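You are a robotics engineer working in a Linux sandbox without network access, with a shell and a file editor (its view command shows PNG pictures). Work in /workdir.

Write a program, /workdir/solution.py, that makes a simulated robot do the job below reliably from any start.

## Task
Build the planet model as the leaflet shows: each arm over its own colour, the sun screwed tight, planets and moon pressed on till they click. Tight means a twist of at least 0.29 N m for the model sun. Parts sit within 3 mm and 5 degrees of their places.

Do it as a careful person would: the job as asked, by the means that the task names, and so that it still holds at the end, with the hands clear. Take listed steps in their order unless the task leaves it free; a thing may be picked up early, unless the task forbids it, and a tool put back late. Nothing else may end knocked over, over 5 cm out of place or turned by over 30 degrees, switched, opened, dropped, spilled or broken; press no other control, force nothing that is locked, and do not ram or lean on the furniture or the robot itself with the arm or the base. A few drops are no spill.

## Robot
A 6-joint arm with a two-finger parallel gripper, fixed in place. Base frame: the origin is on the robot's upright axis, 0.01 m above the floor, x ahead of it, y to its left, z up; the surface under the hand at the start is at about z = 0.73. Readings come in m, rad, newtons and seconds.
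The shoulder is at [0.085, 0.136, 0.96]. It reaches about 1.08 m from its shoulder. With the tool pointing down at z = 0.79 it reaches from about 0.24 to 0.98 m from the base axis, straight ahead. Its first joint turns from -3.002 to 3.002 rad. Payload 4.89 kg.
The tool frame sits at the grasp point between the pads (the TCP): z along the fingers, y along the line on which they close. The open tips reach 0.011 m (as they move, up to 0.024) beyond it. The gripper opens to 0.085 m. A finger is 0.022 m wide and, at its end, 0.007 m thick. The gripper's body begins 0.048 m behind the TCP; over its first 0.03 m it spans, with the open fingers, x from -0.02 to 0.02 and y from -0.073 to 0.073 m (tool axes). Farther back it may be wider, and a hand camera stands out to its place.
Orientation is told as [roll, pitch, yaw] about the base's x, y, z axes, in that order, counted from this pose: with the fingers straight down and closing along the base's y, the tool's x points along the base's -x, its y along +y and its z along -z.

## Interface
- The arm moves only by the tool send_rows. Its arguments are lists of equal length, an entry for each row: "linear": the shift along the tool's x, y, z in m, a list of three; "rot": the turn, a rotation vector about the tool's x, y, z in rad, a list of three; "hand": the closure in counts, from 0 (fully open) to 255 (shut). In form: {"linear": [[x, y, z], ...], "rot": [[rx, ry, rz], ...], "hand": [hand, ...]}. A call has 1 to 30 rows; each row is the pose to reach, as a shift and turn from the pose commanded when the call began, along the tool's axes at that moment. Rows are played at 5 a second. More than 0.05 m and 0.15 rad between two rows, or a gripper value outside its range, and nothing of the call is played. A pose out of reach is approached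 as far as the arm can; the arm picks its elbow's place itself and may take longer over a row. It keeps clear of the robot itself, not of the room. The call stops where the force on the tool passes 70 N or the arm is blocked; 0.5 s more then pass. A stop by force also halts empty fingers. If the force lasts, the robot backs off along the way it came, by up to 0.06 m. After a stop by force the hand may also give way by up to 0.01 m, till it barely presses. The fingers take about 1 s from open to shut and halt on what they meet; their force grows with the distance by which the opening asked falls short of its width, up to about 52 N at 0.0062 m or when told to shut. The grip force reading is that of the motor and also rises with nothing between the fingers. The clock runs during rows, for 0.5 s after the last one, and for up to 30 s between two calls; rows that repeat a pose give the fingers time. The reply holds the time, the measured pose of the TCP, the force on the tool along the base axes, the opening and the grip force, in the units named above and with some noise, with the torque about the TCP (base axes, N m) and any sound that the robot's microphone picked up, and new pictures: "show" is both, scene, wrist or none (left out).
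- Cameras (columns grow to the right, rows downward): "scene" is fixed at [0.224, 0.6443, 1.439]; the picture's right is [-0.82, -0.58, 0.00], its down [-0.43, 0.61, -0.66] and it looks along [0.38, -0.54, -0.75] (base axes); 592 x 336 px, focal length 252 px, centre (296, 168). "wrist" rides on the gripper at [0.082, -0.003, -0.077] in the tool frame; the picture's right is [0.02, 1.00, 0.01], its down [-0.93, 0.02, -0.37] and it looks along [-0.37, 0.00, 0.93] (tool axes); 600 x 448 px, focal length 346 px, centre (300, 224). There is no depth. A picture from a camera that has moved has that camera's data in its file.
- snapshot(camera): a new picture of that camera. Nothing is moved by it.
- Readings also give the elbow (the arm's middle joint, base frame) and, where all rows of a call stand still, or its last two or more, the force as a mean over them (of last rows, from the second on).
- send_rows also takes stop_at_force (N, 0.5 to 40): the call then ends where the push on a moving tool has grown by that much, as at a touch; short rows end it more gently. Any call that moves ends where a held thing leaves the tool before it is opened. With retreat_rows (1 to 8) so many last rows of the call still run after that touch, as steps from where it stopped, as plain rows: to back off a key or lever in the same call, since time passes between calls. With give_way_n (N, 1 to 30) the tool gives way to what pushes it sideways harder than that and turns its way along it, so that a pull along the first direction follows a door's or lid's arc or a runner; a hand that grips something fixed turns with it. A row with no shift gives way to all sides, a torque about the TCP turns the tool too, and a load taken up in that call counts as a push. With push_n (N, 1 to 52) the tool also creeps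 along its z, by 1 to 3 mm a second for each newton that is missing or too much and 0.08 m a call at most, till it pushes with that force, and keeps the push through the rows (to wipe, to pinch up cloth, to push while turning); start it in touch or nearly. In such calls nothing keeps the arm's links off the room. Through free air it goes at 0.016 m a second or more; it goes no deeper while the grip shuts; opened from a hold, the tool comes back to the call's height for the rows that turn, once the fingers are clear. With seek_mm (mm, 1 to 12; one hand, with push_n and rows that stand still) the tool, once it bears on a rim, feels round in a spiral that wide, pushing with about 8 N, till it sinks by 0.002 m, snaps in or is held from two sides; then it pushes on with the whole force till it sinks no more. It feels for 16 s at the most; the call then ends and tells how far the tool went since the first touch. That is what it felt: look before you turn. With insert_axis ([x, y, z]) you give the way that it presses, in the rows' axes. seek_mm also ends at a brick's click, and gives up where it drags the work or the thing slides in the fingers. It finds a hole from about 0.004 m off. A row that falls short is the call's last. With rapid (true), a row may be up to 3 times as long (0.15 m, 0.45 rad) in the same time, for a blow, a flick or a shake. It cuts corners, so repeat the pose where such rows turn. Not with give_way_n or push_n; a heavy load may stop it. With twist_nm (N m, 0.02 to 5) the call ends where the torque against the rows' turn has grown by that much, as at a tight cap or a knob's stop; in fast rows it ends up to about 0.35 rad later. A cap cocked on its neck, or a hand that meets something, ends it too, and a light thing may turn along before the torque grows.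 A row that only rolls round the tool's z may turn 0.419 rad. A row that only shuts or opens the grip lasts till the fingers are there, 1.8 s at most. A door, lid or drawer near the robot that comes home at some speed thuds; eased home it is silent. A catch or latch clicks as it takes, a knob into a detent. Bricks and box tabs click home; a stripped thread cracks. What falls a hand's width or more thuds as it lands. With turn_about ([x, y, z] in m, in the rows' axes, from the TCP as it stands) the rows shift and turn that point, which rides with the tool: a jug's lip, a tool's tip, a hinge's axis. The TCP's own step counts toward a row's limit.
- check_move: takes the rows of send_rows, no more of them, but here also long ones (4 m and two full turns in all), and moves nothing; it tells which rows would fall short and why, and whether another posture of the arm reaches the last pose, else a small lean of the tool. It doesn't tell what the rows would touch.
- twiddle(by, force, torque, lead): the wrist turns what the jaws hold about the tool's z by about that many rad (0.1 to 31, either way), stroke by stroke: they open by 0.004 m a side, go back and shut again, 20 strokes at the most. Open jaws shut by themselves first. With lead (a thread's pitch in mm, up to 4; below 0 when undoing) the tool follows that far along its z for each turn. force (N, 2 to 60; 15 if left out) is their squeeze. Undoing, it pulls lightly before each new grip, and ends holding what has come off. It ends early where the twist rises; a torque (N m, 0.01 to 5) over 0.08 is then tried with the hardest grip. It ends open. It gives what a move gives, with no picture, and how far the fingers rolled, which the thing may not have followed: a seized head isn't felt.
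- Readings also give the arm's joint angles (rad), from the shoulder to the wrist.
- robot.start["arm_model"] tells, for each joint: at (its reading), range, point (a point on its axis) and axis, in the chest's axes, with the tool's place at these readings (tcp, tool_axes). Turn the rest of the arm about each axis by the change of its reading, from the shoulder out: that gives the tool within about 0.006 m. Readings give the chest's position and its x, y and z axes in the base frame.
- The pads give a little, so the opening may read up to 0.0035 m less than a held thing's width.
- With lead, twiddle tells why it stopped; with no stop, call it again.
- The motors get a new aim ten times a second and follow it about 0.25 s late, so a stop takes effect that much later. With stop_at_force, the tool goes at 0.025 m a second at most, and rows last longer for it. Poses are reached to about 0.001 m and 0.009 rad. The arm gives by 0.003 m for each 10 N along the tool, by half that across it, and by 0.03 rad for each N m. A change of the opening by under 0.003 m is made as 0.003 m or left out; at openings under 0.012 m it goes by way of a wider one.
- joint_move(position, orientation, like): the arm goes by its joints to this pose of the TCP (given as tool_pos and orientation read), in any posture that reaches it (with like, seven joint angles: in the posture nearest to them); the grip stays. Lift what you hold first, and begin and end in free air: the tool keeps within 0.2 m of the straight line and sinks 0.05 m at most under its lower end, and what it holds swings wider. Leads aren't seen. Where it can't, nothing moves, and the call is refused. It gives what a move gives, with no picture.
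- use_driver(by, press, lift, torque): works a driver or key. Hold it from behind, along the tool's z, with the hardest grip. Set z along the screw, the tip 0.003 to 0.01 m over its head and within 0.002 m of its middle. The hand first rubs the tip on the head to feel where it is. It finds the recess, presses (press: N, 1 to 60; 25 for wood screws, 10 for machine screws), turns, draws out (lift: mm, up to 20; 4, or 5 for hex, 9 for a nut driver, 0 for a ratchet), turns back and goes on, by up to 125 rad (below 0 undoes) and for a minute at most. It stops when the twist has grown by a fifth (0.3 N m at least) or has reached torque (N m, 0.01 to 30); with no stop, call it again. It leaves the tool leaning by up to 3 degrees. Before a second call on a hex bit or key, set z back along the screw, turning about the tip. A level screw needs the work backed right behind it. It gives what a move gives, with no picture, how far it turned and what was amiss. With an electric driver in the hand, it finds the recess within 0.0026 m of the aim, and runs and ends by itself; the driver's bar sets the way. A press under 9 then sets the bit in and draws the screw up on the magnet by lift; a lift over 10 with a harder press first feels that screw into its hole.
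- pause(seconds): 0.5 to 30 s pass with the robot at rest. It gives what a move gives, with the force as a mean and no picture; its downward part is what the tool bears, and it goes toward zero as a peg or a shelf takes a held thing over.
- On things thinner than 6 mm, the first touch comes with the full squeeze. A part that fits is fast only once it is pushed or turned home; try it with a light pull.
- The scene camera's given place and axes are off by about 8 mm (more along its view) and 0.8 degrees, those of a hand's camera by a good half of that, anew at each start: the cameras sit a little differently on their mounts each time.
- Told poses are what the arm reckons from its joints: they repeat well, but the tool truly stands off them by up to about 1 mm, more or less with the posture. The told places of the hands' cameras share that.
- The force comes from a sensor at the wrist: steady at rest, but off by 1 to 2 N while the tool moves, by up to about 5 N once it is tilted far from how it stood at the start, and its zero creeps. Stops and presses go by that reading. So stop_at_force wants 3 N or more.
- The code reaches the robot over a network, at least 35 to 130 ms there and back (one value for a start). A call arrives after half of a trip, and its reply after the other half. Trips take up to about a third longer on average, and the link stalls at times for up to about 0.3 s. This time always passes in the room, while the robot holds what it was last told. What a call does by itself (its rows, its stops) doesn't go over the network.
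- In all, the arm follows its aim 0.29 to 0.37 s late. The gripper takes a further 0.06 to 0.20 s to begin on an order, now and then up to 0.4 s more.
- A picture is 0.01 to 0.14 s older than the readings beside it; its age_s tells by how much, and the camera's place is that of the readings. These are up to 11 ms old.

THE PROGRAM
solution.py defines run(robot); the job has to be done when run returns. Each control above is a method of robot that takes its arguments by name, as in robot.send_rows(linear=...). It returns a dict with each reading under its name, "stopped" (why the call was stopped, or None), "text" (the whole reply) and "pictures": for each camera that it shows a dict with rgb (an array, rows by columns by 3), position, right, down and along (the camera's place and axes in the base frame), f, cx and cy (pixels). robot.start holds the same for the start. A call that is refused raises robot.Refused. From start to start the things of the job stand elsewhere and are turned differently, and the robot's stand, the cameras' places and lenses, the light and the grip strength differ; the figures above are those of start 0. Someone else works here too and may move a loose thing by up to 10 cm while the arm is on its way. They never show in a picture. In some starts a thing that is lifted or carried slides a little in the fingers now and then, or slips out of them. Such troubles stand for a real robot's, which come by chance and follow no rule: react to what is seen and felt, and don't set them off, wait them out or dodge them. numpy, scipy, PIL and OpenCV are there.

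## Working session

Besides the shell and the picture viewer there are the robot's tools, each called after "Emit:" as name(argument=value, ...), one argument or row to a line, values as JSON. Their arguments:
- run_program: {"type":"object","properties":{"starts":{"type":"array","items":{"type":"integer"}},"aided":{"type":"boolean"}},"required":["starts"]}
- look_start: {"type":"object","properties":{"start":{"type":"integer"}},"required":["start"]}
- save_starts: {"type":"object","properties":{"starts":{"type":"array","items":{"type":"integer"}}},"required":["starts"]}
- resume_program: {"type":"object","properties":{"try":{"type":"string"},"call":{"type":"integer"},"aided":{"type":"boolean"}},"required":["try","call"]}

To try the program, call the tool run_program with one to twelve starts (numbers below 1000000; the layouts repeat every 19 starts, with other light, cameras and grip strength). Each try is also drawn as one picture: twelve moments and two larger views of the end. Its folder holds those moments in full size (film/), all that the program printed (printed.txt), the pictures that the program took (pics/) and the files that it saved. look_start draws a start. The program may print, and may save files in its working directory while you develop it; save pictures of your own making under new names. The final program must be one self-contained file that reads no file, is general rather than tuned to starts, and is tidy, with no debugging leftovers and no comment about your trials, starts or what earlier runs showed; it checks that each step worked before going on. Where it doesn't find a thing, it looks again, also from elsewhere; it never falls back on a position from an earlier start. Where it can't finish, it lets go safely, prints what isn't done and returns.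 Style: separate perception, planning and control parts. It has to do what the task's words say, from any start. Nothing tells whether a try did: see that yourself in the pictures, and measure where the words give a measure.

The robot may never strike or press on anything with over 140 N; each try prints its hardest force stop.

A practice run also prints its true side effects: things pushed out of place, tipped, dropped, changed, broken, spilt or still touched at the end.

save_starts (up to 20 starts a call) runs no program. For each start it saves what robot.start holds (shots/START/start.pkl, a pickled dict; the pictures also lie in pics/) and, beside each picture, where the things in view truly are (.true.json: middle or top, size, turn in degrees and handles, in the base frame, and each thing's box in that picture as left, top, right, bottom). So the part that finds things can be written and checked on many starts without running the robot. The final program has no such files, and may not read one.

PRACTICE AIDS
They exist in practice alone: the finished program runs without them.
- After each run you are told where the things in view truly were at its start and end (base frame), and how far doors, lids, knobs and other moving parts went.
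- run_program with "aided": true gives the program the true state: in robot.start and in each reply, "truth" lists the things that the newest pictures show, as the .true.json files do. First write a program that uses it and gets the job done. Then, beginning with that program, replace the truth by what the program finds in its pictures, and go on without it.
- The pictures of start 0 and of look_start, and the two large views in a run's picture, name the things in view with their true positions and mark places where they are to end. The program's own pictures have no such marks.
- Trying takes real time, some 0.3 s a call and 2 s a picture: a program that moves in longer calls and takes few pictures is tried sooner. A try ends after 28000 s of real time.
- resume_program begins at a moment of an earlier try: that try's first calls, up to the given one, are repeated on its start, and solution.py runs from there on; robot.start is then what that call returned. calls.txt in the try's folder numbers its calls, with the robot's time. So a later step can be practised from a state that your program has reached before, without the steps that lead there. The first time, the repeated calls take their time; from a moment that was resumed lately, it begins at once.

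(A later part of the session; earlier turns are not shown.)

```bash
cd /workdir && cat src/p4_find.py
```

```text
SEEN = 0.25


def board_white(view, board):
    """The colour of the lit board in this view, or None if too little of it shows."""
    colours = view.colours(board(level_grid(np.zeros(3), BOARD_HALF - 0.01, 0.01))).reshape(-1, 3)
    colours = colours[np.isfinite(colours[:, 0])]
    if len(colours) < 40:
        return None
    return np.median(colours[colours.min(1) >= np.percentile(colours.min(1), 60)], 0)


def colour_misfit(colours, expected):
    """How unlike the expected colour these white-balanced colours are; 1 is an ordinary deviation."""
    def parts(c):
        total = c.sum(-1) + 0.1
        return (c @ np.array([[1, 0.5], [-1, 0.5], [0, -1]])) / total[..., None], np.log(total)

    (tint, light), (own_tint, own_light) = parts(colours), parts(expected)
    return np.hypot(norm(tint - own_tint) / (0.03 + 0.2 * norm(own_tint)),
                    (light - own_light) / (0.3 + norm(own_tint)))


def colour_match(colours, expected):
    return np.nan_to_num(1 / (1 + (colour_misfit(colours, expected) / 2) ** 2))


def roundness(image, radius):
    """For each pixel, how well the edges round it form a circle of this radius."""
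    offsets = level_grid(np.zeros(3), radius + 2, 1)
    ring = np.exp(-(norm(offsets) - radius) ** 2)
    kernels = heading(2 * bearing(offsets)) * (ring / ring.sum())[..., None]
    field = edge_field(image)
    return sum(cv2.filter2D(field[..., k], -1, kernels[..., k]) for k in range(2))


def likely_spots(part, view, board, centre, reach):
    """The places within reach of the centre where this view shows something of the part's size and colour."""
    cell = part.radius * board.scale / 6
    grid = level_grid(np.array([*centre[:2], board.p[2] + (part.foot + part.face) * board.scale]), reach, cell)
    image = view.colours(grid) / view.white
    distance = norm(level_grid(np.zeros(3), 6, 1))
    patch = (distance < 4.5) if type(part) is Ball else (distance > 3.7) & (distance < 5.5)
    colours = cv2.filter2D(np.nan_to_num(image), -1, patch / patch.sum()).clip(0)
    score = (roundness(image, 6) * colour_match(colours, part.colour)).astype("f4")
    nearby = (abs(board.local(grid)[..., :2]) < BOARD_HALF + 0.2).all(-1)
    rows, columns = np.nonzero((score == cv2.dilate(score, np.ones((9, 9)))) & (score > 0.15) & nearby)
    return [(score[r, c], grid[r, c], view) for r, c in zip(rows, columns)]


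def ground(board, points, margin=0.0):
    """The height of the board, widened by the margin, or of the table under these points."""
    beside = (abs(board.local(points)[..., :2]) > BOARD_HALF + margin).any(-1)
    return board.p[2] - beside * BOARD_THICKNESS * board.scale


def first_poses(part, spot, view, board):
    """The ways in which the part could lie if the view shows it at this spot."""
    ray = (spot - view.camera.p) / (spot - view.camera.p)[2]
    for lift in (0, -BOARD_THICKNESS, BOARD_THICKNESS):
        pose = Pose(spot + ray * lift - UP * part.face * board.scale, scale=board.scale)
        if not isinstance(part, Sleeve):
            yield pose
        elif lift <= 0:
            yield pose.turned(UP * best_turn(part, pose, view))
    if isinstance(part, RingedBall):
        middle = spot + ray * (ground(board, spot) + 0.9 * part.foot - spot[2])
        yield from (Pose(middle, turn(0.65 * sector[0]), board.scale) for sector in SECTORS)


def best_turn(part, pose, view):
    """The heading in which the view shows an arm's bar, or the sides of the sleeve's hole."""
    if isinstance(part, Arm):
        angles = np.radians(np.arange(360))
        across = np.array([-1.8, -0.5, 0.5, 1.8]) * BAR_HALF
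        along = np.linspace(1.3 * part.radius, part.pins[0, 0], 14)
        points = (along[:, None, None] * heading(angles)[:, None, None]
                  + across[:, None] * heading(angles + np.pi / 2)[:, None, None] + UP * BAR_HEIGHT)
        own = np.nanmean(view.colours(pose(part.patch(None))), 0)
        alike = colour_match(view.colours(pose(points)) / view.white, own / view.white).mean(1)
        return angles[np.argmax(alike @ [-1, 1, 1, -1])]
    angles = np.radians(np.arange(0, 90, 3))
    corners = heading(angles[:, None] + np.pi / 4 * np.arange(1, 8, 2)) * 1.15 * HOLE_HALF + UP * part.height
    return angles[np.argmin(np.nansum(view.colours(pose(corners)), (1, 2)))]


def views_of(part, pose, views, most=4):
    """The nearest views that show most of the part."""
    views = sorted(views, key=lambda view: norm(view.camera.p - pose.p))
    return [view for view in views if np.isfinite(
        view.colours(pose(part.outline(pose.local(view.camera.p))[:, :3]))).mean() > 0.75][:most]


def likeness(part, pose, view):
    """How well one view's edges and colour agree with the part at this pose, from 0 to 1."""
    eye = pose.local(view.camera.p)
    colours = view.colours(pose(part.patch(eye)))
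    colour = np.nansum(colours, 0) / max(np.isfinite(colours[:, 0]).sum(), 1)
    return max(view.support(part.outline(eye), pose).mean(), 0) * colour_match(colour / view.white, part.colour)


def measure(part, pose, views, board):
    """Refines the pose of a part that lies about. Returns it with a score from 0 to 1."""
    views = views_of(part, pose, views)
    if not views:
        return pose, 0.0
    turns = 0.0 if type(part) is Ball else 0.1
    for _ in range(1 if type(part) is Ball else 2):
        pose, agreement = fit(part.outline, pose, views, slack(0.004, 0.003, turns, turns))
    centres = pose(part.body[:, :3])
    hover = np.min(centres[:, 2] - part.body[:, 3] * pose.scale - ground(board, centres))
    rests = 1 / (1 + (max(-0.002 - hover, hover - 0.012, 0) / 0.004) ** 2)
    looks = np.mean([likeness(part, pose, view) for view in views])
    return pose, np.sqrt(agreement) * looks * rests * (0.8 if len(views) == 1 else 1)


def candidates(part, views, board, centre=None, reach=0.3):
    """Scored poses for the part, the best first, from around the centre or else from below each view."""
    spots = [spot for view in views
             for spot in likely_spots(part, view, board, view.camera.p if centre is None else centre, reach)]
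    tried, found = [], []
    for strength, spot, view in sorted(spots, key=lambda s: -s[0]):
        if len(tried) == 8 or strength < 0.5 * max([score for _, score in found], default=0):
            break
        if sum(norm(spot - other) < part.radius for other in tried) < 2:
            tried.append(spot)
            found += [measure(part, pose, views, board) for pose in first_poses(part, spot, view, board)]
    return sorted(found, key=lambda f: -f[1])


def body_at(part, pose):
    return np.column_stack([pose(part.body[:, :3]), part.body[:, 3] * pose.scale])


def gap_between(a, b):
    """The smallest distance between two sets of spheres."""
    return np.min(norm(a[:, None, :3] - b[:, :3]) - a[:, None, 3] - b[:, 3], initial=np.inf)


def locate(parts, views, board, taken, centre=None, reach=0.3):
    """Finds the parts, each in a place of its own and outside the spheres that are taken."""
    scored = [(score, part, pose) for part in parts for pose, score in candidates(part, views, board, centre, reach)]
    found = {}
    for score, part, pose in sorted(scored, key=lambda s: -s[0]):
        if score > SEEN and part not in found and gap_between(body_at(part, pose), taken) > -0.005:
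            found[part] = pose
            taken = np.vstack([taken, body_at(part, pose)])
    return found


def bump_evidence(ball, pose, view, axes):
    """Round the ball's outline, in steps of 3 degrees: 1 where a neck sticks out of it, 0 where none does."""
    def ring(beyond, half_width):
        radius = ball.radius + beyond
        colours = np.log(view.colours(pose.p + pose.scale * circle(np.zeros(3), radius, 120)[:, :3] @ axes.T) + 0.03)
        steps = round(half_width / radius / np.radians(3))
        return np.mean([np.roll(colours, k, 0) for k in range(-steps, steps + 1)], 0)

    own, neck, beside, beyond = ring(-2 * MM, 6 * MM), ring(MM, 3.2 * MM), ring(MM, MM), ring(3.8 * MM, 3.2 * MM)
    shift = round(6 * MM / (ball.radius + MM) / np.radians(3))
    steps = neck - np.array([np.roll(beside, shift, 0), np.roll(beside, -shift, 0), beyond])
    tint = own - beyond - (own - beyond).mean(1, keepdims=True)
    by_tint = (steps * tint).sum(-1).min(0) / 0.6
    by_light = np.maximum(steps.mean(-1).min(0), -steps.mean(-1).max(0)) / 0.2
    return np.nan_to_num((by_tint + 0.15 ** 2 * by_light.clip(0, 1.5)) / (norm(tint) ** 2 + 0.15 ** 2), nan=0.3)


def hole_evidence(ball, pose, view, ways):
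    """For each way the neck could point: 1 where a dark hole shows at its end, 0 where none does."""
    u = unit(np.cross(ways, [0.01, 0.02, 1]))
    rim = heading(np.arange(8) * np.pi / 4)[:, :2] @ np.stack([u, np.cross(ways, u)], 1)
    hole, lip = (np.log(view.colours(pose.p + pose.scale * (ball.foot * ways[:, None] + r * rim)).sum(-1) + 0.1)
                 for r in (1.1 * MM, 3.6 * MM))
    return np.nan_to_num((np.sort(lip, 1)[:, :5].mean(1) - hole.mean(1)) / 0.5, nan=0.3)


def neck_ways(ball):
    """The directions in which a resting ball's neck can point; the first is straight down."""
    return np.vstack([-UP] + [circle(-UP * np.cos(tilt), np.sin(tilt), int(72 * np.sin(tilt)) + 1)[:, :3]
                              for tilt in np.arange(ball.fallen_tilt, 3.1, np.radians(5))])


def neck_shows(ball, ways, towards):
    """How plainly, from 0 to 1, a neck would show as a bump and as a hole to a camera in the direction towards."""
    facing = np.clip(ways @ towards, -1, 1)
    bump = ball.foot * np.sqrt(1 - facing ** 2) + ball.neck_radius * abs(facing) - ball.radius
    return np.clip(bump / MM - 0.7, 0, 1), np.clip((facing - 0.25) / 0.35, 0, 1)


def orient_ball(ball, pose, views, board):
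    """Turns a ball's pose to the way its neck points. Also returns by how much that beats the other way to rest."""
    ways = neck_ways(ball)
    scores = np.zeros(len(ways))
    for view in views:
        towards = unit(view.camera.p - pose.p)
        centred, _ = fit(ball.outline, pose, [view], slack(MM, MM), (2, 1.5))
        axes = turn(swing(UP, towards))
        bumps = np.interp(bearing(ways @ axes), np.radians(np.arange(0, 360, 3)),
                          bump_evidence(ball, centred, view, axes), period=2 * np.pi)
        for shows, evidence in zip(neck_shows(ball, ways, towards), (bumps, hole_evidence(ball, centred, view, ways))):
            scores += shows * (1.5 * np.tanh(evidence.clip(0) / 1.5) - 0.25)
    above_halfway = (pose.p[2] - ground(board, pose.p)) / pose.scale - (ball.foot + ball.radius) / 2
    scores[0] = max(scores[0], 0) + 0.25 + np.clip(0.5 * above_halfway * (ball.foot - ball.radius) / MM ** 2, -0.5, 0.5)
    scores[ways[:, 2] == ways[1, 2]] += 0.1
    fallen = 1 + scores[1:].argmax()
    if scores[0] >= scores[fallen]:
        return Pose(pose.p, scale=pose.scale), scores[0] - scores[fallen]
    way = unit(ways[(scores > scores[fallen] - 0.08) & (ways @ ways[fallen] > 0.9)].sum(0))
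    return Pose(pose.p, turn(swing(-UP, way)), pose.scale), scores[fallen] - scores[0]


def paper(view, points):
    """1 where the view shows something white or grey at these points, -1 where it shows something else."""
    ratio = np.log((view.colours(points) + 0.01) / (view.white + 0.01))
    tint = norm(ratio - ratio.mean(-1, keepdims=True))
    return np.clip(np.minimum((0.11 - tint) / 0.05, (ratio.mean(-1) + 0.9) / 0.3), -1, 1)


def find_leaflet(views, board):
    """The pose of the leaflet that leans beyond the board, or None."""
    edge = polygon(LEAFLET_CORNERS, 9)
    edge = edge[edge[:, 2] < 0.2]
    inward = 0.008 * np.cross(unit(np.cross([1, 0, 0], LEAFLET_CORNERS[2] - LEAFLET_CORNERS[1])), edge[:, 3:])
    feet = board(level_grid(np.array([0, BOARD_HALF[1] + 0.1, -BOARD_THICKNESS]), (0.3, 0.11), 0.008)).reshape(-1, 1, 3)
    best = 0.25 * len(edge), None
    for yaw in np.radians(np.arange(-20, 21, 2.5)):
        axes = board.R @ turn(UP * yaw)
        steps = np.array([paper(view, feet + (edge[:, :3] + inward) @ axes.T)
                          - paper(view, feet + (edge[:, :3] - inward) @ axes.T) for view in views])
        scores = (np.nansum(steps, 0) / (np.isfinite(steps).sum(0) + 1)).sum(-1)
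        if scores.max() > best[0]:
            best = scores.max(), Pose(feet[scores.argmax(), 0], axes, board.scale)
    return best[1]


def refine_board(board, views):
    """Fits the board to its edges and turns it so that its pegs lie where they are seen."""
    board, _ = fit(lambda eye: polygon(BOARD_CORNERS, 40), board, views, slack(0.02, 0, 0, 0.03), (16, 12, 8, 4, 2))
    pegs = np.vstack([circle(peg, PEG_RADIUS, 12) for peg in PEGS])
    return max((board, board.turned(UP * np.pi)), key=lambda b: sum(view.support(pegs, b).sum() for view in views))


def read_sectors(views, stand):
    """For each arm, the number of the stand's field that has its colour."""
    patch = np.array([[32, 0], [50, 9], [50, -9], [65, 13], [65, -13]]) @ np.eye(2, 3) * MM + UP * STAND_TOP
    colours = np.array([view.colours(stand([patch @ sector.T for sector in SECTORS])) / view.white for view in views])
    votes = [colour_match(colours, arm.colour).sum((0, 2)) for arm in ARMS]
    return dict(zip(ARMS, linear_sum_assignment(votes, maximize=True)[1]))


def track_stand(stand, view):
    """The stand's pose, measured again from near where it was; None if it isn't there."""
    seen = np.isfinite(view.colours(stand(KITE_EDGES[:, :3]))).mean()
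    pose, agreement = fit(lambda eye: KITE_EDGES, stand, [view], slack(0.003, 0, 0, 0.03), (5, 3, 2, 1.5))
    return pose if seen > 0.15 and agreement > 0.45 * seen else None


def confirm(part, pose, view):
    """A loose part's pose, corrected by this last view before the grip; None if it is no longer there."""
    found, _ = fit(part.outline, pose, [view], slack(MM, 0, 0, 0.01 * isinstance(part, Sleeve)))
    return found if likeness(part, found, view) > 0.7 * SEEN else None


def measure_held(part, held, tool, view):
    """Where the part sits between the fingers, in the tool frame, given where it was."""
    view = copy(view)
    view.camera = tool.inverse() @ view.camera
    turns = 0.0 if type(part) is Ball else 1.0

    def refit(guess, spread, reaches):
        pose, agreement = fit(part.outline, guess, [view], spread, reaches)
        seen = np.isfinite(view.colours(pose(part.outline(pose.local(view.camera.p))[:, :3]))).mean()
        return pose, agreement / max(seen, 0.3)

    unmoved = refit(held, slack(1.5 * MM, 0.05 * MM, 0.003 * turns, 0.03 * turns), (5, 3, 2, 1.5))
    slid = max((refit(held.shifted([x, 0, 0]), slack(0.005, 0.005, 0.1 * turns, 0.1 * turns), (10, 7, 5, 3, 2, 1.5))
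                for x in np.arange(-2, 3) * 0.004), key=lambda result: result[1])
    return slid[0] if slid[1] > unmoved[1] + 0.15 else unmoved[0]


def measure_limb(arm, pose, view, drop=0.0):
    """An arm's pose on the post, which may hang up to drop higher than its seat; None if it doesn't show."""
    tries = [pose.shifted(UP * z).turned(UP * yaw) for z in np.arange(0, drop + MM, 0.002) for yaw in (-0.025, 0, 0.025)]
    pose = max(tries, key=lambda p: view.support(arm.limb_outline(p.local(view.camera.p)), p).sum())
    pose, _ = fit(arm.limb_outline, pose, [view], slack(0.3 * MM, 0.1 * drop, 0.3 * drop, 0.03), (5, 3, 2, 1.5))
    colours = view.colours(pose(np.linspace(*arm.bars[0], 20) + UP * BAR_HEIGHT)) / view.white
    return pose if np.sort(colour_match(colours, arm.colour))[-6:].mean() > 0.5 else None


def measure_pin(arm, pin, seat, view):
    """The top of the riser under one of an arm's pins; None if it doesn't show."""
    pose = measure_limb(arm, seat, view)
    if pose is None:
        return None
    pose, agreement = fit(lambda eye: pin_outline(arm.pins[pin], eye), pose, [view], slack(0.7 * MM), (2.5, 1.5, 1.5))
    return pose(arm.pins[pin] + UP * RISER_TOP) if agreement > 0.3 else None


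def shows_mounted(part, seat, drop, view):
    """Whether the view shows the part at its seat or, for an arm, up to drop above it."""
    if isinstance(part, Arm):
        pose = measure_limb(part, seat, view, drop)
        return pose is not None and abs(wrap(pose.yaw - seat.yaw)) < 0.08
    pose, _ = fit(part.outline, seat, [view], slack(0.003), (10, 6, 3, 1.5))
    return likeness(part, pose, view) > 0.7 * SEEN and norm(pose.p - seat.p) < 0.008
```

```bash
cd /workdir && cat src/p5_plan.py
```

```text
# ======================================================================================================================
# Planning
# ======================================================================================================================

TOOL_DOWN = np.diag([-1.0, 1.0, -1.0])
HOVER = 0.042
TRAVEL_ROOM = 0.015
MAX_LEAN = 0.95
POST_BETWEEN_FINGERS = 0.064
BOX_MARGINS = np.array([0.6, 1, 3, 0.6, 1, 3, 4, 5, 5, 6, 6]) * MM

Posture = namedtuple("Posture", "spin spare body")
Grasp = namedtuple("Grasp", "held opening")
Target = namedtuple("Target", "goals obstacles")


def tool_axes(yaw, pitch=0.0):
    """The tool's axes with the camera looking along the heading yaw; a negative pitch points the fingers that way."""
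    return turn(UP * yaw) @ turn([0, pitch, 0]) @ TOOL_DOWN


def lean(axes):
    """The angle between the fingers and straight down."""
    return np.arccos(np.clip(-axes[2, 2], -1, 1))


def tip_reach(opening):
    """How far the finger tips stand beyond the TCP."""
    return np.interp(opening / MM, [0, 18, 25, 35, 52, 68, 85], [23.2, 23.6, 23.3, 22.3, 19.7, 16.4, 10.2]) * MM


def hand_boxes(opening):
    """The hand as boxes (lowest and highest corner) in the tool frame; the first six are the fingers."""
    w, t = opening / 2 / MM, tip_reach(opening) / MM
    finger = [[(-11, w, t - 18), (11, w + 8, t)], [(-14, w, t - 38), (14, w + 17, t - 18)],
              [(-20, w - 2, -78), (20, max(w + 31, 62), t - 38)]]
    mirrored = [[(a[0], -b[1], a[2]), (b[0], -a[1], b[2])] for a, b in finger]
    body = [[(-20, -40, -78), (20, 40, -48)], [(-45, -45, -240), (45, 45, -78)], [(-58, -17, -118), (-35, 17, -64)],
            [(62, -24, -110), (102, 24, -66)], [(35, -20, -130), (80, 20, -90)]]
    return np.array(finger + mirrored + body) * MM


def box_corners(boxes):
    return boxes[:, list(product((0, 1), repeat=3)), np.arange(3)]


def backed_off(tool, by):
    """The tool drawn upward along its pads."""
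    return tool.shifted(by * unit(UP - tool.R[:, 1] * tool.R[2, 1]))


def hides(obstacles, eye, point, radius):
    """Whether something stands between the eye and a thing of this radius."""
    sight = np.linspace(point + unit(eye - point) * (radius + 0.012), eye, 25)
    return gap_between(beads(sight, 0.6 * radius), obstacles) < 0


def ranked(options, penalty):
    """Yields (cost, option) pairs by cost plus penalty(option), working out only the penalties that matter."""
    heap = [(cost, k, False, option) for k, (cost, option) in enumerate(options)]
    heapify(heap)
    while heap and heap[0][0] < np.inf:
        cost, k, complete, option = heappop(heap)
        if complete:
            yield cost, option
        else:
            heappush(heap, (cost + penalty(option), k, True, option))


def tightness(room, wanted):
    """A cost that grows as the room falls short of what is wanted."""
    return np.inf if room < 0 else max(1 - room / wanted, 0)


class Kinematics:
    """The arm's geometry, read from the robot's own model."""

    def __init__(self, start):
        model = start["arm_model"]
        points, across, last = np.array(model["point"]), np.array(model["axis"][1]), np.array(model["axis"][6])
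        wrist = points[6] + last * ((points[5] - points[6]) @ last)
        self.base = start["chest position"] + points[0]
        self.side, self.hand = (wrist - points[0]) @ across, norm(model["tcp"] - wrist)
        self.upper, self.fore, self.link = norm(np.cross(np.diff([*points[[1, 3, 4]], wrist], axis=0), across))

    def posture(self, tool):
        """The wrist's unwrapped yaw, the angle left to the nearest joint limit and the lower arm as spheres."""
        x, _, z = tool.R.T
        wrist = tool.p - self.hand * z - self.base
        distance = max(norm(wrist[:2]), self.side)
        pan = bearing(wrist) - np.arcsin(self.side / distance)
        ahead, across, _ = turn(UP * pan).T
        slope = np.arctan2(z @ ahead, z[2]) - np.pi / 2
        link = ahead * np.sin(slope) + UP * np.cos(slope)
        end = wrist - self.link * link - self.side * across
        bend = np.arccos(np.clip((end @ end - self.upper ** 2 - self.fore ** 2) / (2 * self.upper * self.fore), -1, 1))
        roll = np.arctan2(-x @ np.cross(z, link), -x @ link)
        rise = np.arctan2(end[2], end @ ahead) - np.arctan2(np.sin(bend), self.fore / self.upper + np.cos(bend))
        forearm = end - np.outer([0, 0.08, 0.16], ahead * np.cos(rise) + UP * np.sin(rise))
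        spare = min(3.0 - abs(roll), bend - 0.15, 2.65 - bend, (distance - self.side - 0.1) / self.side)
        return Posture(pan - roll, spare, beads(self.base + [wrist, wrist - self.link * link, *forearm], 0.06))

    def glide(self, a, b, step=0.045, angle=0.14):
        """Poses along the straight line from a to b, turning the way that the wrist has room for."""
        ends = []
        for tool in (a, b):
            tilt, spin = swing(-UP, tool.R[:, 2]), self.posture(tool).spin
            ends.append([*tool.p, *tilt, spin + wrap(bearing(-turn(-tilt) @ tool.R[:, 0]) - spin)])
        change = np.subtract(*ends)
        count = int(max(norm(change[:3]) / step, (norm(change[3:6]) + abs(change[6])) / angle)) + 1
        return [Pose(x[:3], turn(x[3:6]) @ tool_axes(x[6])) for x in np.linspace(*ends, count + 1)[1:]]


class Scene:
    """What is known about the work: where the fixtures are, which parts lie loose and which are built in."""

    def __init__(self):
        self.stand = self.board = self.leaflet = None
        self.sectors, self.loose, self.built = {}, {}, []

    def expect_stand(self, stand):
        """Until the board is seen, takes it to lie under the stand, facing the robot."""
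        self.stand, self.board = stand, Pose(stand.p, turn(UP * (bearing(stand.p) - np.pi / 2)))

    def seat(self, part):
        """The part's pose in the finished model."""
        if part in PLANETS:
            arm, pin = PLANETS[part]
            return self.seat(ARMS[arm]) @ Pose(ARMS[arm].pins[pin] + UP * (RISER_TOP + part.foot))
        below = sum(other.height for other in PARTS[:PARTS.index(part)])
        sector = self.sectors.get(part, self.sectors[SQUARE_ARM])
        return self.stand @ Pose(UP * (COLLAR_TOP + below + part.foot), SECTORS[sector])

    def drop(self, part):
        """How far above its seat a hub has to be let go, because the post would meet the palm."""
        return max(self.stand(UP * POST_TOP)[2] - POST_BETWEEN_FINGERS - self.seat(part).p[2], 0)

    def model(self, parts, drop=None):
        """These parts on the stand, as spheres, over the heights at which they may hang."""
        if drop is None:
            drop = min(map(self.drop, parts), default=0)
        return np.vstack([beads([], 0)] + [body_at(part, self.seat(part).shifted(UP * z)) for part in parts
                                           for z in np.linspace(0, drop, int(np.ceil(drop / 0.03)) + 1)])

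    def fixtures(self):
        """The stand, pegs and leaflet as spheres; a leaflet that wasn't seen counts as a wall behind the board."""
        leaflets = [self.leaflet] if self.leaflet else [self.board @ Pose([u, 0.2, 0]) for u in (-0.21, 0.21)]
        a, b, c, _ = LEAFLET_CORNERS
        sheet = np.linspace(a, b, 19)[:, None] + np.linspace(0, c - b, 14)
        return np.vstack([np.column_stack([self.stand(STAND_BODY[:, :3]), STAND_BODY[:, 3]]),
                          beads(self.board(PEGS - UP * 2 * MM), PEG_RADIUS)]
                         + [beads(leaflet(sheet), 0.018) for leaflet in leaflets])

    def taken(self, *but):
        """The loose parts, as spheres."""
        return np.vstack([beads([], 0)] + [body_at(part, pose) for part, pose in self.loose.items() if part not in but])

    def obstacles(self, but=None, drop=None):
        return np.vstack([self.fixtures(), self.taken(but), self.model(self.built, drop)])


class Planner:
    """Chooses routes, viewpoints, grasps and places that the arm reaches without touching anything."""

    def __init__(self, scene, kinematics):
        self.scene, self.kinematics = scene, kinematics

    def room(self, tool, opening, obstacles, floor=0.0):
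        """How far the robot stays from the obstacles; negative where it would touch, be too low or not reach."""
        posture, boxes, board = self.kinematics.posture(tool), hand_boxes(opening), self.scene.board
        if posture.spare < 0 or posture.body[:, 2].min() < board.p[2] + floor + 0.08:
            return -1.0
        corners = tool(box_corners(boxes))
        if ((corners[..., 2] - ground(board, corners, 2.5 * MM)).min(1) < floor + BOX_MARGINS).any():
            return -1.0
        near = obstacles[(norm(obstacles[:, :3] - tool(-0.1 * UP)) < 0.19)
                         & (obstacles[:, 2] + obstacles[:, 3] > corners[..., 2].min() - 0.03)]
        points = tool.local(near[:, None, :3])
        gaps = norm(np.maximum(boxes[:, 0] - points, points - boxes[:, 1]).clip(0)) - near[:, 3:] - BOX_MARGINS
        tall = obstacles[obstacles[:, 2] > posture.body[:, 2].min() - 0.11]
        return min(gaps.min(initial=0.03), gap_between(posture.body, tall))

    def access(self, part, tool, opening, obstacles):
        """The cost of bringing the open hand down to this pose and closing it on the part there."""
        if self.kinematics.posture(tool).spare < 0.08:
            return np.inf
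        room = self.room(tool, 2 * part.radius * self.scene.stand.scale, obstacles)
        for height in np.linspace(0, HOVER, 4):
            if room >= 0:
                room = min(room, self.room(backed_off(tool, height), opening, obstacles))
        return tightness(room, 5 * MM)

    def route(self, start, goal, opening, load):
        """The corners of a low, clear way for the hand and its load (spheres in the tool frame), or None."""
        obstacles, board = self.scene.obstacles(), self.scene.board

        def room(tool):
            carried = np.column_stack([tool(load[:, :3]), load[:, 3]])
            lowest = np.min(carried[:, 2] - carried[:, 3], initial=tool(box_corners(hand_boxes(opening)))[..., 2].min())
            tall = obstacles[obstacles[:, 2] + obstacles[:, 3] > lowest - TRAVEL_ROOM]
            return min(self.room(tool, opening, tall), gap_between(carried, tall), lowest - board.p[2], TRAVEL_ROOM)

        def clear(a, b, wanted):
            way = self.kinematics.glide(a, b, 0.018, 0.08)
            spins = [self.kinematics.posture(tool).spin for tool in way]
            return (abs(np.diff(spins)) < 1).all() and all(room(tool) >= wanted for tool in way)

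        def raised(tool, level):
            up = tool.shifted(UP * max(level - tool.p[2], 0))
            choices = [up.shifted(-heading(bearing(tool.p)) * inward) for inward in np.arange(0, 0.2, 0.02)]
            return next((choice for choice in choices if self.kinematics.posture(choice).spare > 0), up)

        for detour, level in product((False, True), board.p[2] + np.array([0, 0.09, 0.12, 0.16, 0.2, 0.24, 0.3, 0.38])):
            a, b = raised(start, level), raised(goal, level)
            way = self.kinematics.glide(a, b)
            corners = [a, Pose([*board.p[:2], level], way[len(way) // 2].R), b] if detour else [a, b]
            if (all(room(corner) >= TRAVEL_ROOM for corner in corners)
                    and all(clear(*leg, TRAVEL_ROOM) for leg in zip(corners, corners[1:]))
                    and all(clear(end, top, min(room(end) - MM, 3 * MM)) for end, top in ((start, a), (goal, b)))):
                return [c for c in corners if min(norm(c.p - start.p), norm(c.p - goal.p)) > MM] + [goal]
        return None

    def viewpoints(self, tool, opening, camera, point, distance, slant, yaw=None, seen=(), radius=0.0):
        """Tool poses, the best first, that aim the camera at the point from other directions than those seen."""
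        obstacles, spin = self.scene.obstacles(), self.kinematics.posture(tool).spin
        yaw = spin if yaw is None else yaw
        options = []
        for tilt, azimuth in [(0, 0), *product((0.25, 0.5, 0.8), yaw + np.arange(12) * np.pi / 6)]:
            look = heading(azimuth) * np.sin(tilt) - UP * np.cos(tilt)
            apart = min([norm(look - unit(point - view.camera.p)) for view in seen], default=2)
            options += [(abs(tilt - slant) + 3 * max(1.15 - apart, 0) + 2 * farther + 0.15 * abs(twist),
                         (look, distance * (1 + farther), yaw + twist))
                        for farther, twist in product((0, 0.15, 0.35, 0.6, 1), np.arange(-3, 5) * np.pi / 4)]

        def pose(look, away, facing):
            axes = turn(swing(tool_axes(facing) @ camera.R[:, 2], look)) @ tool_axes(facing)
            return Pose(point - look * away - axes @ camera.p, axes)

        def penalty(option):
            there = pose(*option)
            posture = self.kinematics.posture(there)
            if lean(there.R) > MAX_LEAN or posture.spare < 0.08 or self.room(there, opening, obstacles, 0.06) < 0.02:
                return np.inf
            return 0.1 * abs(posture.spin - spin) + 1.5 * (radius > 0 and hides(obstacles, there(camera.p), point, radius))

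        return (pose(*option) for _, option in ranked(options, penalty))

    def mounting(self, part):
        """Where the part is let go on the model, with what stands round that place."""
        scene, seat = self.scene, self.scene.seat(part)
        drop = scene.drop(part) if isinstance(part, Sleeve) else 0.0
        turns = 1 if isinstance(part, Arm) else 4 if part is SLEEVE else 24
        obstacles = scene.obstacles(part, drop)
        return Target([(0.0, seat.shifted(UP * drop).turned(UP * 2 * np.pi * k / turns)) for k in range(turns)],
                      obstacles[norm(obstacles[:, :2] - seat.p[:2]) > part.radius])

    def parking(self, part, axes, near):
        """Free places on the board, clear of the finished model, for the part turned to these axes."""
        scene = self.scene
        obstacles = np.vstack([scene.obstacles(part), scene.model(PARTS)])
        spots = scene.board(level_grid(np.zeros(3), BOARD_HALF - 0.03, 0.012)).reshape(-1, 3)
        free = (norm(spots[:, None, :2] - obstacles[:, :2]) - obstacles[:, 3]).min(1) - part.radius
        inside = (BOARD_HALF - abs(scene.board.local(spots)[:, :2])).min(1)
        costs = (0.5 * norm(spots - near) + 30 * (0.03 - free).clip(0) + 4 * (0.07 - inside).clip(0)
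                 + 5 * (abs(norm(spots[:, :2]) - 0.67) - 0.14).clip(0))
        height = max(np.max(part.body[:, 3] - part.body[:, :3] @ axes[2]), part.foot * axes[2, 2]) * scene.stand.scale
        goals = []
        for _ in range(5):
            cost, spot = costs.min(), spots[costs.argmin()]
            costs[norm(spots - spot) < 0.06] = np.inf
            for k in range(12):
                goal = Pose(spot + UP * height, turn(UP * k * np.pi / 6) @ axes, scene.stand.scale)
                body = body_at(part, goal)
                if gap_between(body, obstacles) > 0.008 and (ground(scene.board, body[:, :3]) == spot[2]).all():
                    goals.append((cost, goal))
        return Target([(cost - goals[0][0], goal) for cost, goal in goals], scene.obstacles(part))

    def placings(self, part, grasp, target, spin):
        """(cost, goal) for the goals at which the hand can let go of the part, the best first."""
        hold = grasp.held.inverse()
        postures = [self.kinematics.posture(goal @ hold) for _, goal in target.goals]
        return ranked([(cost + 0.03 * abs(posture.spin - spin) + 0.3 * tightness(posture.spare, 0.4), goal)
                       for (cost, goal), posture in zip(target.goals, postures)],
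                      lambda goal: self.access(part, goal @ hold, grasp.opening, target.obstacles))

    def grasp(self, part, target, spin, also=beads([], 0), straight=False):
        """The best way to take the loose part so that it can be put at the target, or None."""
        pose = self.scene.loose[part]
        width, anchor = 2 * part.radius * pose.scale, pose(UP * part.face)
        obstacles = np.vstack([self.scene.obstacles(part), also, np.column_stack([pose(part.limb[:, :3]), part.limb[:, 3]])])
        obstacles = obstacles[norm(obstacles[:, :3] - anchor) < 0.4]
        grips = [(0.06 * k * (k + 1) + 40 * abs(offset) + 0.2 * (spare < 0.01), [offset, 0, tip_reach(width) - depth], spare)
                 for k, depth in enumerate(part.grip_depths) for spare in (0.012, 0.007)
                 for offset in ([0] if straight else [0, -5.5 * MM, 5.5 * MM])]
        options = []
        for yaw, pitch in product(np.radians(range(0, 360, 10)), np.radians([0] if straight else range(-36, 49, 6))):
            axes = (np.eye(3) if type(part) is Ball else pose.R) @ tool_axes(yaw, pitch)
            leans = np.array([lean(axes), lean(target.goals[0][1].R @ pose.R.T @ axes)])
            posture = self.kinematics.posture(Pose(anchor - axes @ grips[0][1], axes))
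            if leans.max() < MAX_LEAN and posture.spare > 0:
                cost = (0.3 * leans.sum() + 0.5 * leans @ leans + 2 * abs(axes[:, 1] @ pose.R[:, 2])
                        + 0.03 * abs(posture.spin - spin) + 0.3 * tightness(posture.spare, 0.4))
                options += [(cost + extra, (Pose(anchor - axes @ point, axes), width + spare)) for extra, point, spare in grips]

        def penalty(option):
            tool, opening = option
            taking = self.access(part, tool, opening, obstacles)
            if taking == np.inf:
                return taking
            placings = self.placings(part, Grasp(tool.inverse() @ pose, opening), target, self.kinematics.posture(tool).spin)
            return taking + next(placings, [np.inf])[0]

        return next((Grasp(tool.inverse() @ pose, opening) for _, (tool, opening) in ranked(options, penalty)), None)

    def rehousing(self, part, spin):
        """A grasp and a target that put the part in a free place, as nearly upright as the hand can turn it."""
        pose = self.scene.loose[part]
        back = swing(pose.R[:, 2], UP)
        tilts = [0.0]
        if isinstance(part, Ball) and pose.tilt > 0.2:
            tilts += [0.15, *np.arange(part.fallen_tilt, pose.tilt - 0.3, 0.25), pose.tilt]
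        for tilt in tilts:
            target = self.parking(part, turn(back - unit(back) * tilt) @ pose.R, pose.p)
            grasp = self.grasp(part, target, spin) if target.goals and pose.tilt - tilt < 1.4 else None
            if grasp:
                return grasp, target
        return None

    def in_the_way(self, part):
        """Whether the growing model would hit or cover the loose part before its turn comes."""
        flat = [1, 1, 0, 1]
        coming = self.scene.model(PARTS[:PARTS.index(part)])
        gap = gap_between(body_at(part, self.scene.loose[part]) * flat, coming * flat)
        return gap < 0.008 or (gap < 0.05 and not self.grasp(part, self.mounting(part), 0.0, coming))
```

```bash
cd /workdir && cat src/p6_hand.py
```

```text
# ======================================================================================================================
# Control
# ======================================================================================================================

BOARD_LEVEL = 0.745
# Views of the stand: the camera's distance, the hand's yaw from the stand's bearing, its pitch and a step to the side.
CALIBRATION_VIEWS = [(0.42, 0, 0.35, 0), (0.32, 0, 0.3, -0.16), (0.28, -1.5, -0.4, 0), (0.31, -2.6, 0.3, 0),
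                     (0.32, 0, 0.3, 0.16), (0.28, 1.5, -0.4, 0), (0.31, 2.6, 0.3, 0)]


class Setback(Exception):
    """A step didn't work; the job looks again and takes it up anew."""


class Hand:
    """Moves the arm and the fingers, and keeps their latest readings."""

    def __init__(self, robot, planner):
        self.robot, self.planner = robot, planner
        self.closure = 0
        self.part = self.grasp = None
        self.read(robot.start)
        self.aim = self.tool

    def read(self, reply):
        self.reply, self.opening = reply, reply["grip_width"]
        self.tool = Pose(reply["tool_pos"], Rotation.from_euler("xyz", reply["orientation"]).as_matrix() @ TOOL_DOWN)
        self.roll = reply["joint angles"][-1]
        self.spin = reply["joint angles"][0] - self.roll

    def send(self, steps, **options):
        """Plays poses given in the frame of the commanded pose, the aim. Returns whether something stopped them."""
        shifts, turns = [step.p.tolist() for step in steps], [turn_vector(step.R).tolist() for step in steps]
        self.read(self.robot.send_rows(linear=shifts, rot=turns, hand=[self.closure] * len(steps), **options))
        self.aim = self.aim @ Pose(shifts[-1], turn(turns[-1]))
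        if norm(self.aim.p - self.tool.p) > MM:
            self.aim.p = self.tool.p
        if norm(turn_vector(self.aim.R.T @ self.tool.R)) > 0.01:
            self.aim.R = self.tool.R
        if self.part and not self.spans(self.part):
            self.planner.scene.loose[self.part] = self.load
            self.part = None
            raise Setback("it slipped out of the fingers")
        return bool(self.reply["stopped"])

    @property
    def load(self):
        """The pose of the part in the hand."""
        return self.tool @ self.grasp.held

    def spans(self, part):
        return abs(self.opening - 2 * part.radius * self.grasp.held.scale) < 3 * MM

    def move(self, goal, step=0.045, **options):
        """Goes straight to the goal. Returns whether something stopped the hand."""
        for _ in range(10):
            way = self.planner.kinematics.glide(self.aim, goal, step)
            if self.send([self.aim.inverse() @ pose for pose in way[:30]], **options):
                return True
            if len(way) <= 30:
                break
        return False

    def travel(self, goal):
        """Goes to the goal by a clear route. Returns False, without moving, if there is none."""
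        load = body_at(self.part, self.grasp.held) if self.part else beads([], 0)
        route = self.planner.route(self.tool, goal, self.opening, load)
        for corner in route or []:
            if self.move(corner) or norm(self.tool.p - corner.p) > 0.012:
                raise Setback("the arm stopped on its way")
        return route is not None

    def rise(self, by=HOVER):
        self.move(backed_off(self.tool, by), 0.012)

    def set_fingers(self, opening):
        self.closure = int(np.interp(opening / MM, [0, 9, 13.3, 18.3, 25.4, 35.1, 52.3, 68.3, 85],
                                     [255, 230, 215, 200, 180, 150, 100, 50, 0]))
        self.send([HERE] * 2)

    def let_go(self):
        self.part = None
        self.set_fingers(self.grasp.opening)

    def twist(self, angle, step, advance=0.0, **options):
        """Rolls the tool about its own axis. Returns whether something stopped it."""
        count = int(abs(angle) / step) + 1
        return self.send([Pose(UP * advance * k / count, turn(UP * angle * k / count)) for k in range(1, count + 1)],
                         **options)

    def picture(self):
        self.send([HERE] * 2, show="wrist")
        return self.reply["pictures"]["wrist"]


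class Scout:
    """Takes the wrist camera where it is needed and keeps the scene up to date."""

    def __init__(self, hand, start):
        self.hand, self.planner, self.scene = hand, hand.planner, hand.planner.scene
        self.first_views = [View(start["pictures"][camera]) for camera in ("scene", "wrist")]
        self.camera = hand.tool.inverse() @ self.first_views[1].told
        self.mount, self.white = HERE, None
        self.mirages = {}

    def view(self):
        picture = self.hand.picture()
        return self.balanced(View(picture, self.mount, self.hand.tool(box_corners(hand_boxes(self.hand.opening)[:6]))))

    def balanced(self, view):
        white = board_white(view, self.scene.board)
        view.white = self.white = self.white if white is None else white
        return view

    def look_at(self, point, distance, slant, **wishes):
        """A view of the point, or None if the camera can't get there."""
        hand = self.hand
        choices = self.planner.viewpoints(hand.tool, hand.opening, self.camera @ self.mount, point, distance, slant, **wishes)
        return self.view() if any(map(hand.travel, islice(choices, 10))) else None

    def look_around(self, point, distance, count, radius, seen=()):
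        """These and so many more views of the point, each from another side."""
        views = list(seen)
        for _ in range(count):
            views += filter(None, [self.look_at(point, distance, 0.8, seen=views, radius=radius)])
        return views

    def stand_guesses(self):
        """Places at which to look for the stand: where the first pictures show it, then all along the table."""
        spots = [spot_stand(view, np.array([0.55, 0, BOARD_LEVEL]), (0.6, 1.0), 0.004) for view in self.first_views]
        return ([pose for _, pose in sorted(spots, key=lambda s: -s[0]) if pose and 0.35 < norm(pose.p[:2]) < 0.95]
                + [Pose(0.65 * heading(angle) + UP * BOARD_LEVEL) for angle in (0, 0.5, 1, -0.5, -1)])

    def circle_stand(self, guess):
        """Views of the stand from all sides, each with the pose at which it shows the stand."""
        views, sightings = [], []
        for distance, facing, pitch, aside in CALIBRATION_VIEWS:
            self.scene.expect_stand(sightings[0] if sightings else guess)
            stand = self.scene.stand
            axes = tool_axes(bearing(stand.p) + facing, pitch)
            eye = stand.p + UP * STAND_TOP + axes @ (aside * self.camera.R[:, 0] - distance * self.camera.R[:, 2])
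            view = self.hand.travel(Pose(eye - axes @ self.camera.p, axes)) and self.view()
            sighting = view and sight_stand(view, stand)
            if sighting:
                views.append(view)
                sightings.append(sighting)
            elif not sightings:
                break
        return views, sightings

    def find_fixtures(self):
        """Finds the stand and the board, and calibrates the camera on the way. Returns the views taken."""
        for guess in self.stand_guesses():
            views, sightings = self.circle_stand(guess)
            if len(views) >= 5:
                stand, mount, agreement = calibrate(views, sightings)
                if agreement > 0.8:
                    self.mount, self.scene.stand = mount, stand
                    self.scene.board = find_board(views + self.first_views[:1], stand)
                    return [self.balanced(view) for view in views]
        raise Setback("the stand is nowhere to be seen")

    def sweep(self, distance, slant):
        """Views that cover the board and the table round it."""
        board = self.scene.board
        columns = np.linspace(-0.45, 0.45, int(1.5 / distance))
        spots = [(u, v, 0) for k, u in enumerate(columns) for v in (-0.1, 0.13)[::(-1) ** k]]
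        return list(filter(None, [self.look_at(board(spot), distance, slant, yaw=board.yaw + np.pi / 2) for spot in spots]))

    def survey(self):
        scene = self.scene
        self.hand.set_fingers(0.015)
        views = self.find_fixtures()
        scene.sectors = read_sectors(views, scene.stand)
        views += self.sweep(0.3, 0.0)
        scene.board = refine_board(scene.board, views)
        scene.leaflet = find_leaflet(views, scene.board)
        scene.loose = locate(PARTS, views, scene.board, scene.fixtures())

    def refresh(self, views, centre):
        """Measures the loose parts that these views show again, and looks nearby for those that are gone."""
        scene = self.scene
        for part, pose in list(scene.loose.items()):
            if norm(pose.p[:2] - centre[:2]) < 0.1 and len(views_of(part, pose, views)) > 1:
                scene.loose[part], score = measure(part, pose, views, scene.board)
                if score < SEEN:
                    del scene.loose[part]
        self.find_missing(views, centre, 0.15)

    def find_missing(self, views, *area):
        scene = self.scene
        missing = [part for part in PARTS if part not in scene.loose and part not in scene.built]
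        scene.loose.update(locate(missing, views, scene.board, np.vstack([scene.fixtures(), scene.taken()]), *area))

    def search(self, part):
        """Looks over the whole table until the part shows."""
        for distance, slant in ((0.3, 0.0), (0.24, 0.5)):
            if part not in self.scene.loose:
                self.find_missing(self.sweep(distance, slant))
        if part not in self.scene.loose:
            raise Setback("it is nowhere to be seen")

    def inspect(self, part):
        """Looks closely at a loose part, makes sure that it is this one and returns its pose."""
        scene = self.scene
        for _ in range(4):
            self.search(part)
            centre = np.array([*scene.loose[part].p[:2], ground(scene.board, scene.loose[part].p) + part.foot + part.face])
            distance, count = (0.2, 2) if isinstance(part, Sleeve) else (0.17, 3)
            views = self.look_around(centre, distance, count, part.radius)
            self.refresh(views, centre)
            if part in scene.loose:
                self.identify(part, views)
            if part in scene.loose and norm(scene.loose[part].p[:2] - centre[:2]) < 0.025:
                if type(part) is Ball:
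                    self.orient(part, views)
                return scene.loose[part]
        raise Setback("it isn't where it seemed to be")

    def identify(self, part, views):
        """Swaps the part with the one that these close views show in its place, if that is another."""
        scene, pose = self.scene, self.scene.loose[part]
        alike = [other for other in PARTS if type(other) is type(part) and other not in scene.built
                 and abs(other.radius / part.radius - 1) < 0.25]
        scores = {other: measure(other, pose, views, scene.board)[1] for other in alike}
        winner = max(scores, key=scores.get)
        if winner is not part:
            del scene.loose[part]
            if winner in scene.loose:
                scene.loose[part] = scene.loose[winner]
            scene.loose[winner] = pose

    def orient(self, ball, views):
        """Finds out which way the ball's neck points, from more sides if that isn't plain."""
        pose, margin = orient_ball(ball, self.scene.loose[ball], views, self.scene.board)
        if margin < 0.3:
            views = self.look_around(pose.p, 0.17, 2, ball.radius, views)
            pose, _ = orient_ball(ball, measure(ball, pose, views, self.scene.board)[0], views, self.scene.board)
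        self.scene.loose[ball] = pose

    def follow_stand(self, view):
        """Measures the stand again in this view. Returns whether it was seen where it was."""
        stand = track_stand(self.scene.stand, view)
        self.scene.stand = stand or self.scene.stand
        return stand is not None

    def refind_stand(self):
        """Looks for the stand from above, in case it was moved."""
        scene = self.scene
        view = self.look_at(scene.stand.p, 0.38, 0.0)
        if view and not self.follow_stand(view):
            scene.stand = sight_stand(view, scene.stand) or scene.stand
            scene.sectors = read_sectors([view], scene.stand)

    def sees_mounted(self, part):
        """Whether a close look shows the part in its place on the model."""
        scene, views = self.scene, []
        for _ in range(3):
            middle = body_at(part, scene.seat(part))[:, :3].mean(0)
            view = self.look_at(middle, 0.24, 0.5, seen=views, radius=part.radius)
            if view:
                views.append(view)
                self.follow_stand(view)
                if shows_mounted(part, scene.seat(part), scene.drop(scene.built[-1]) if isinstance(part, Arm) else 0, view):
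                    return True
        return False
```

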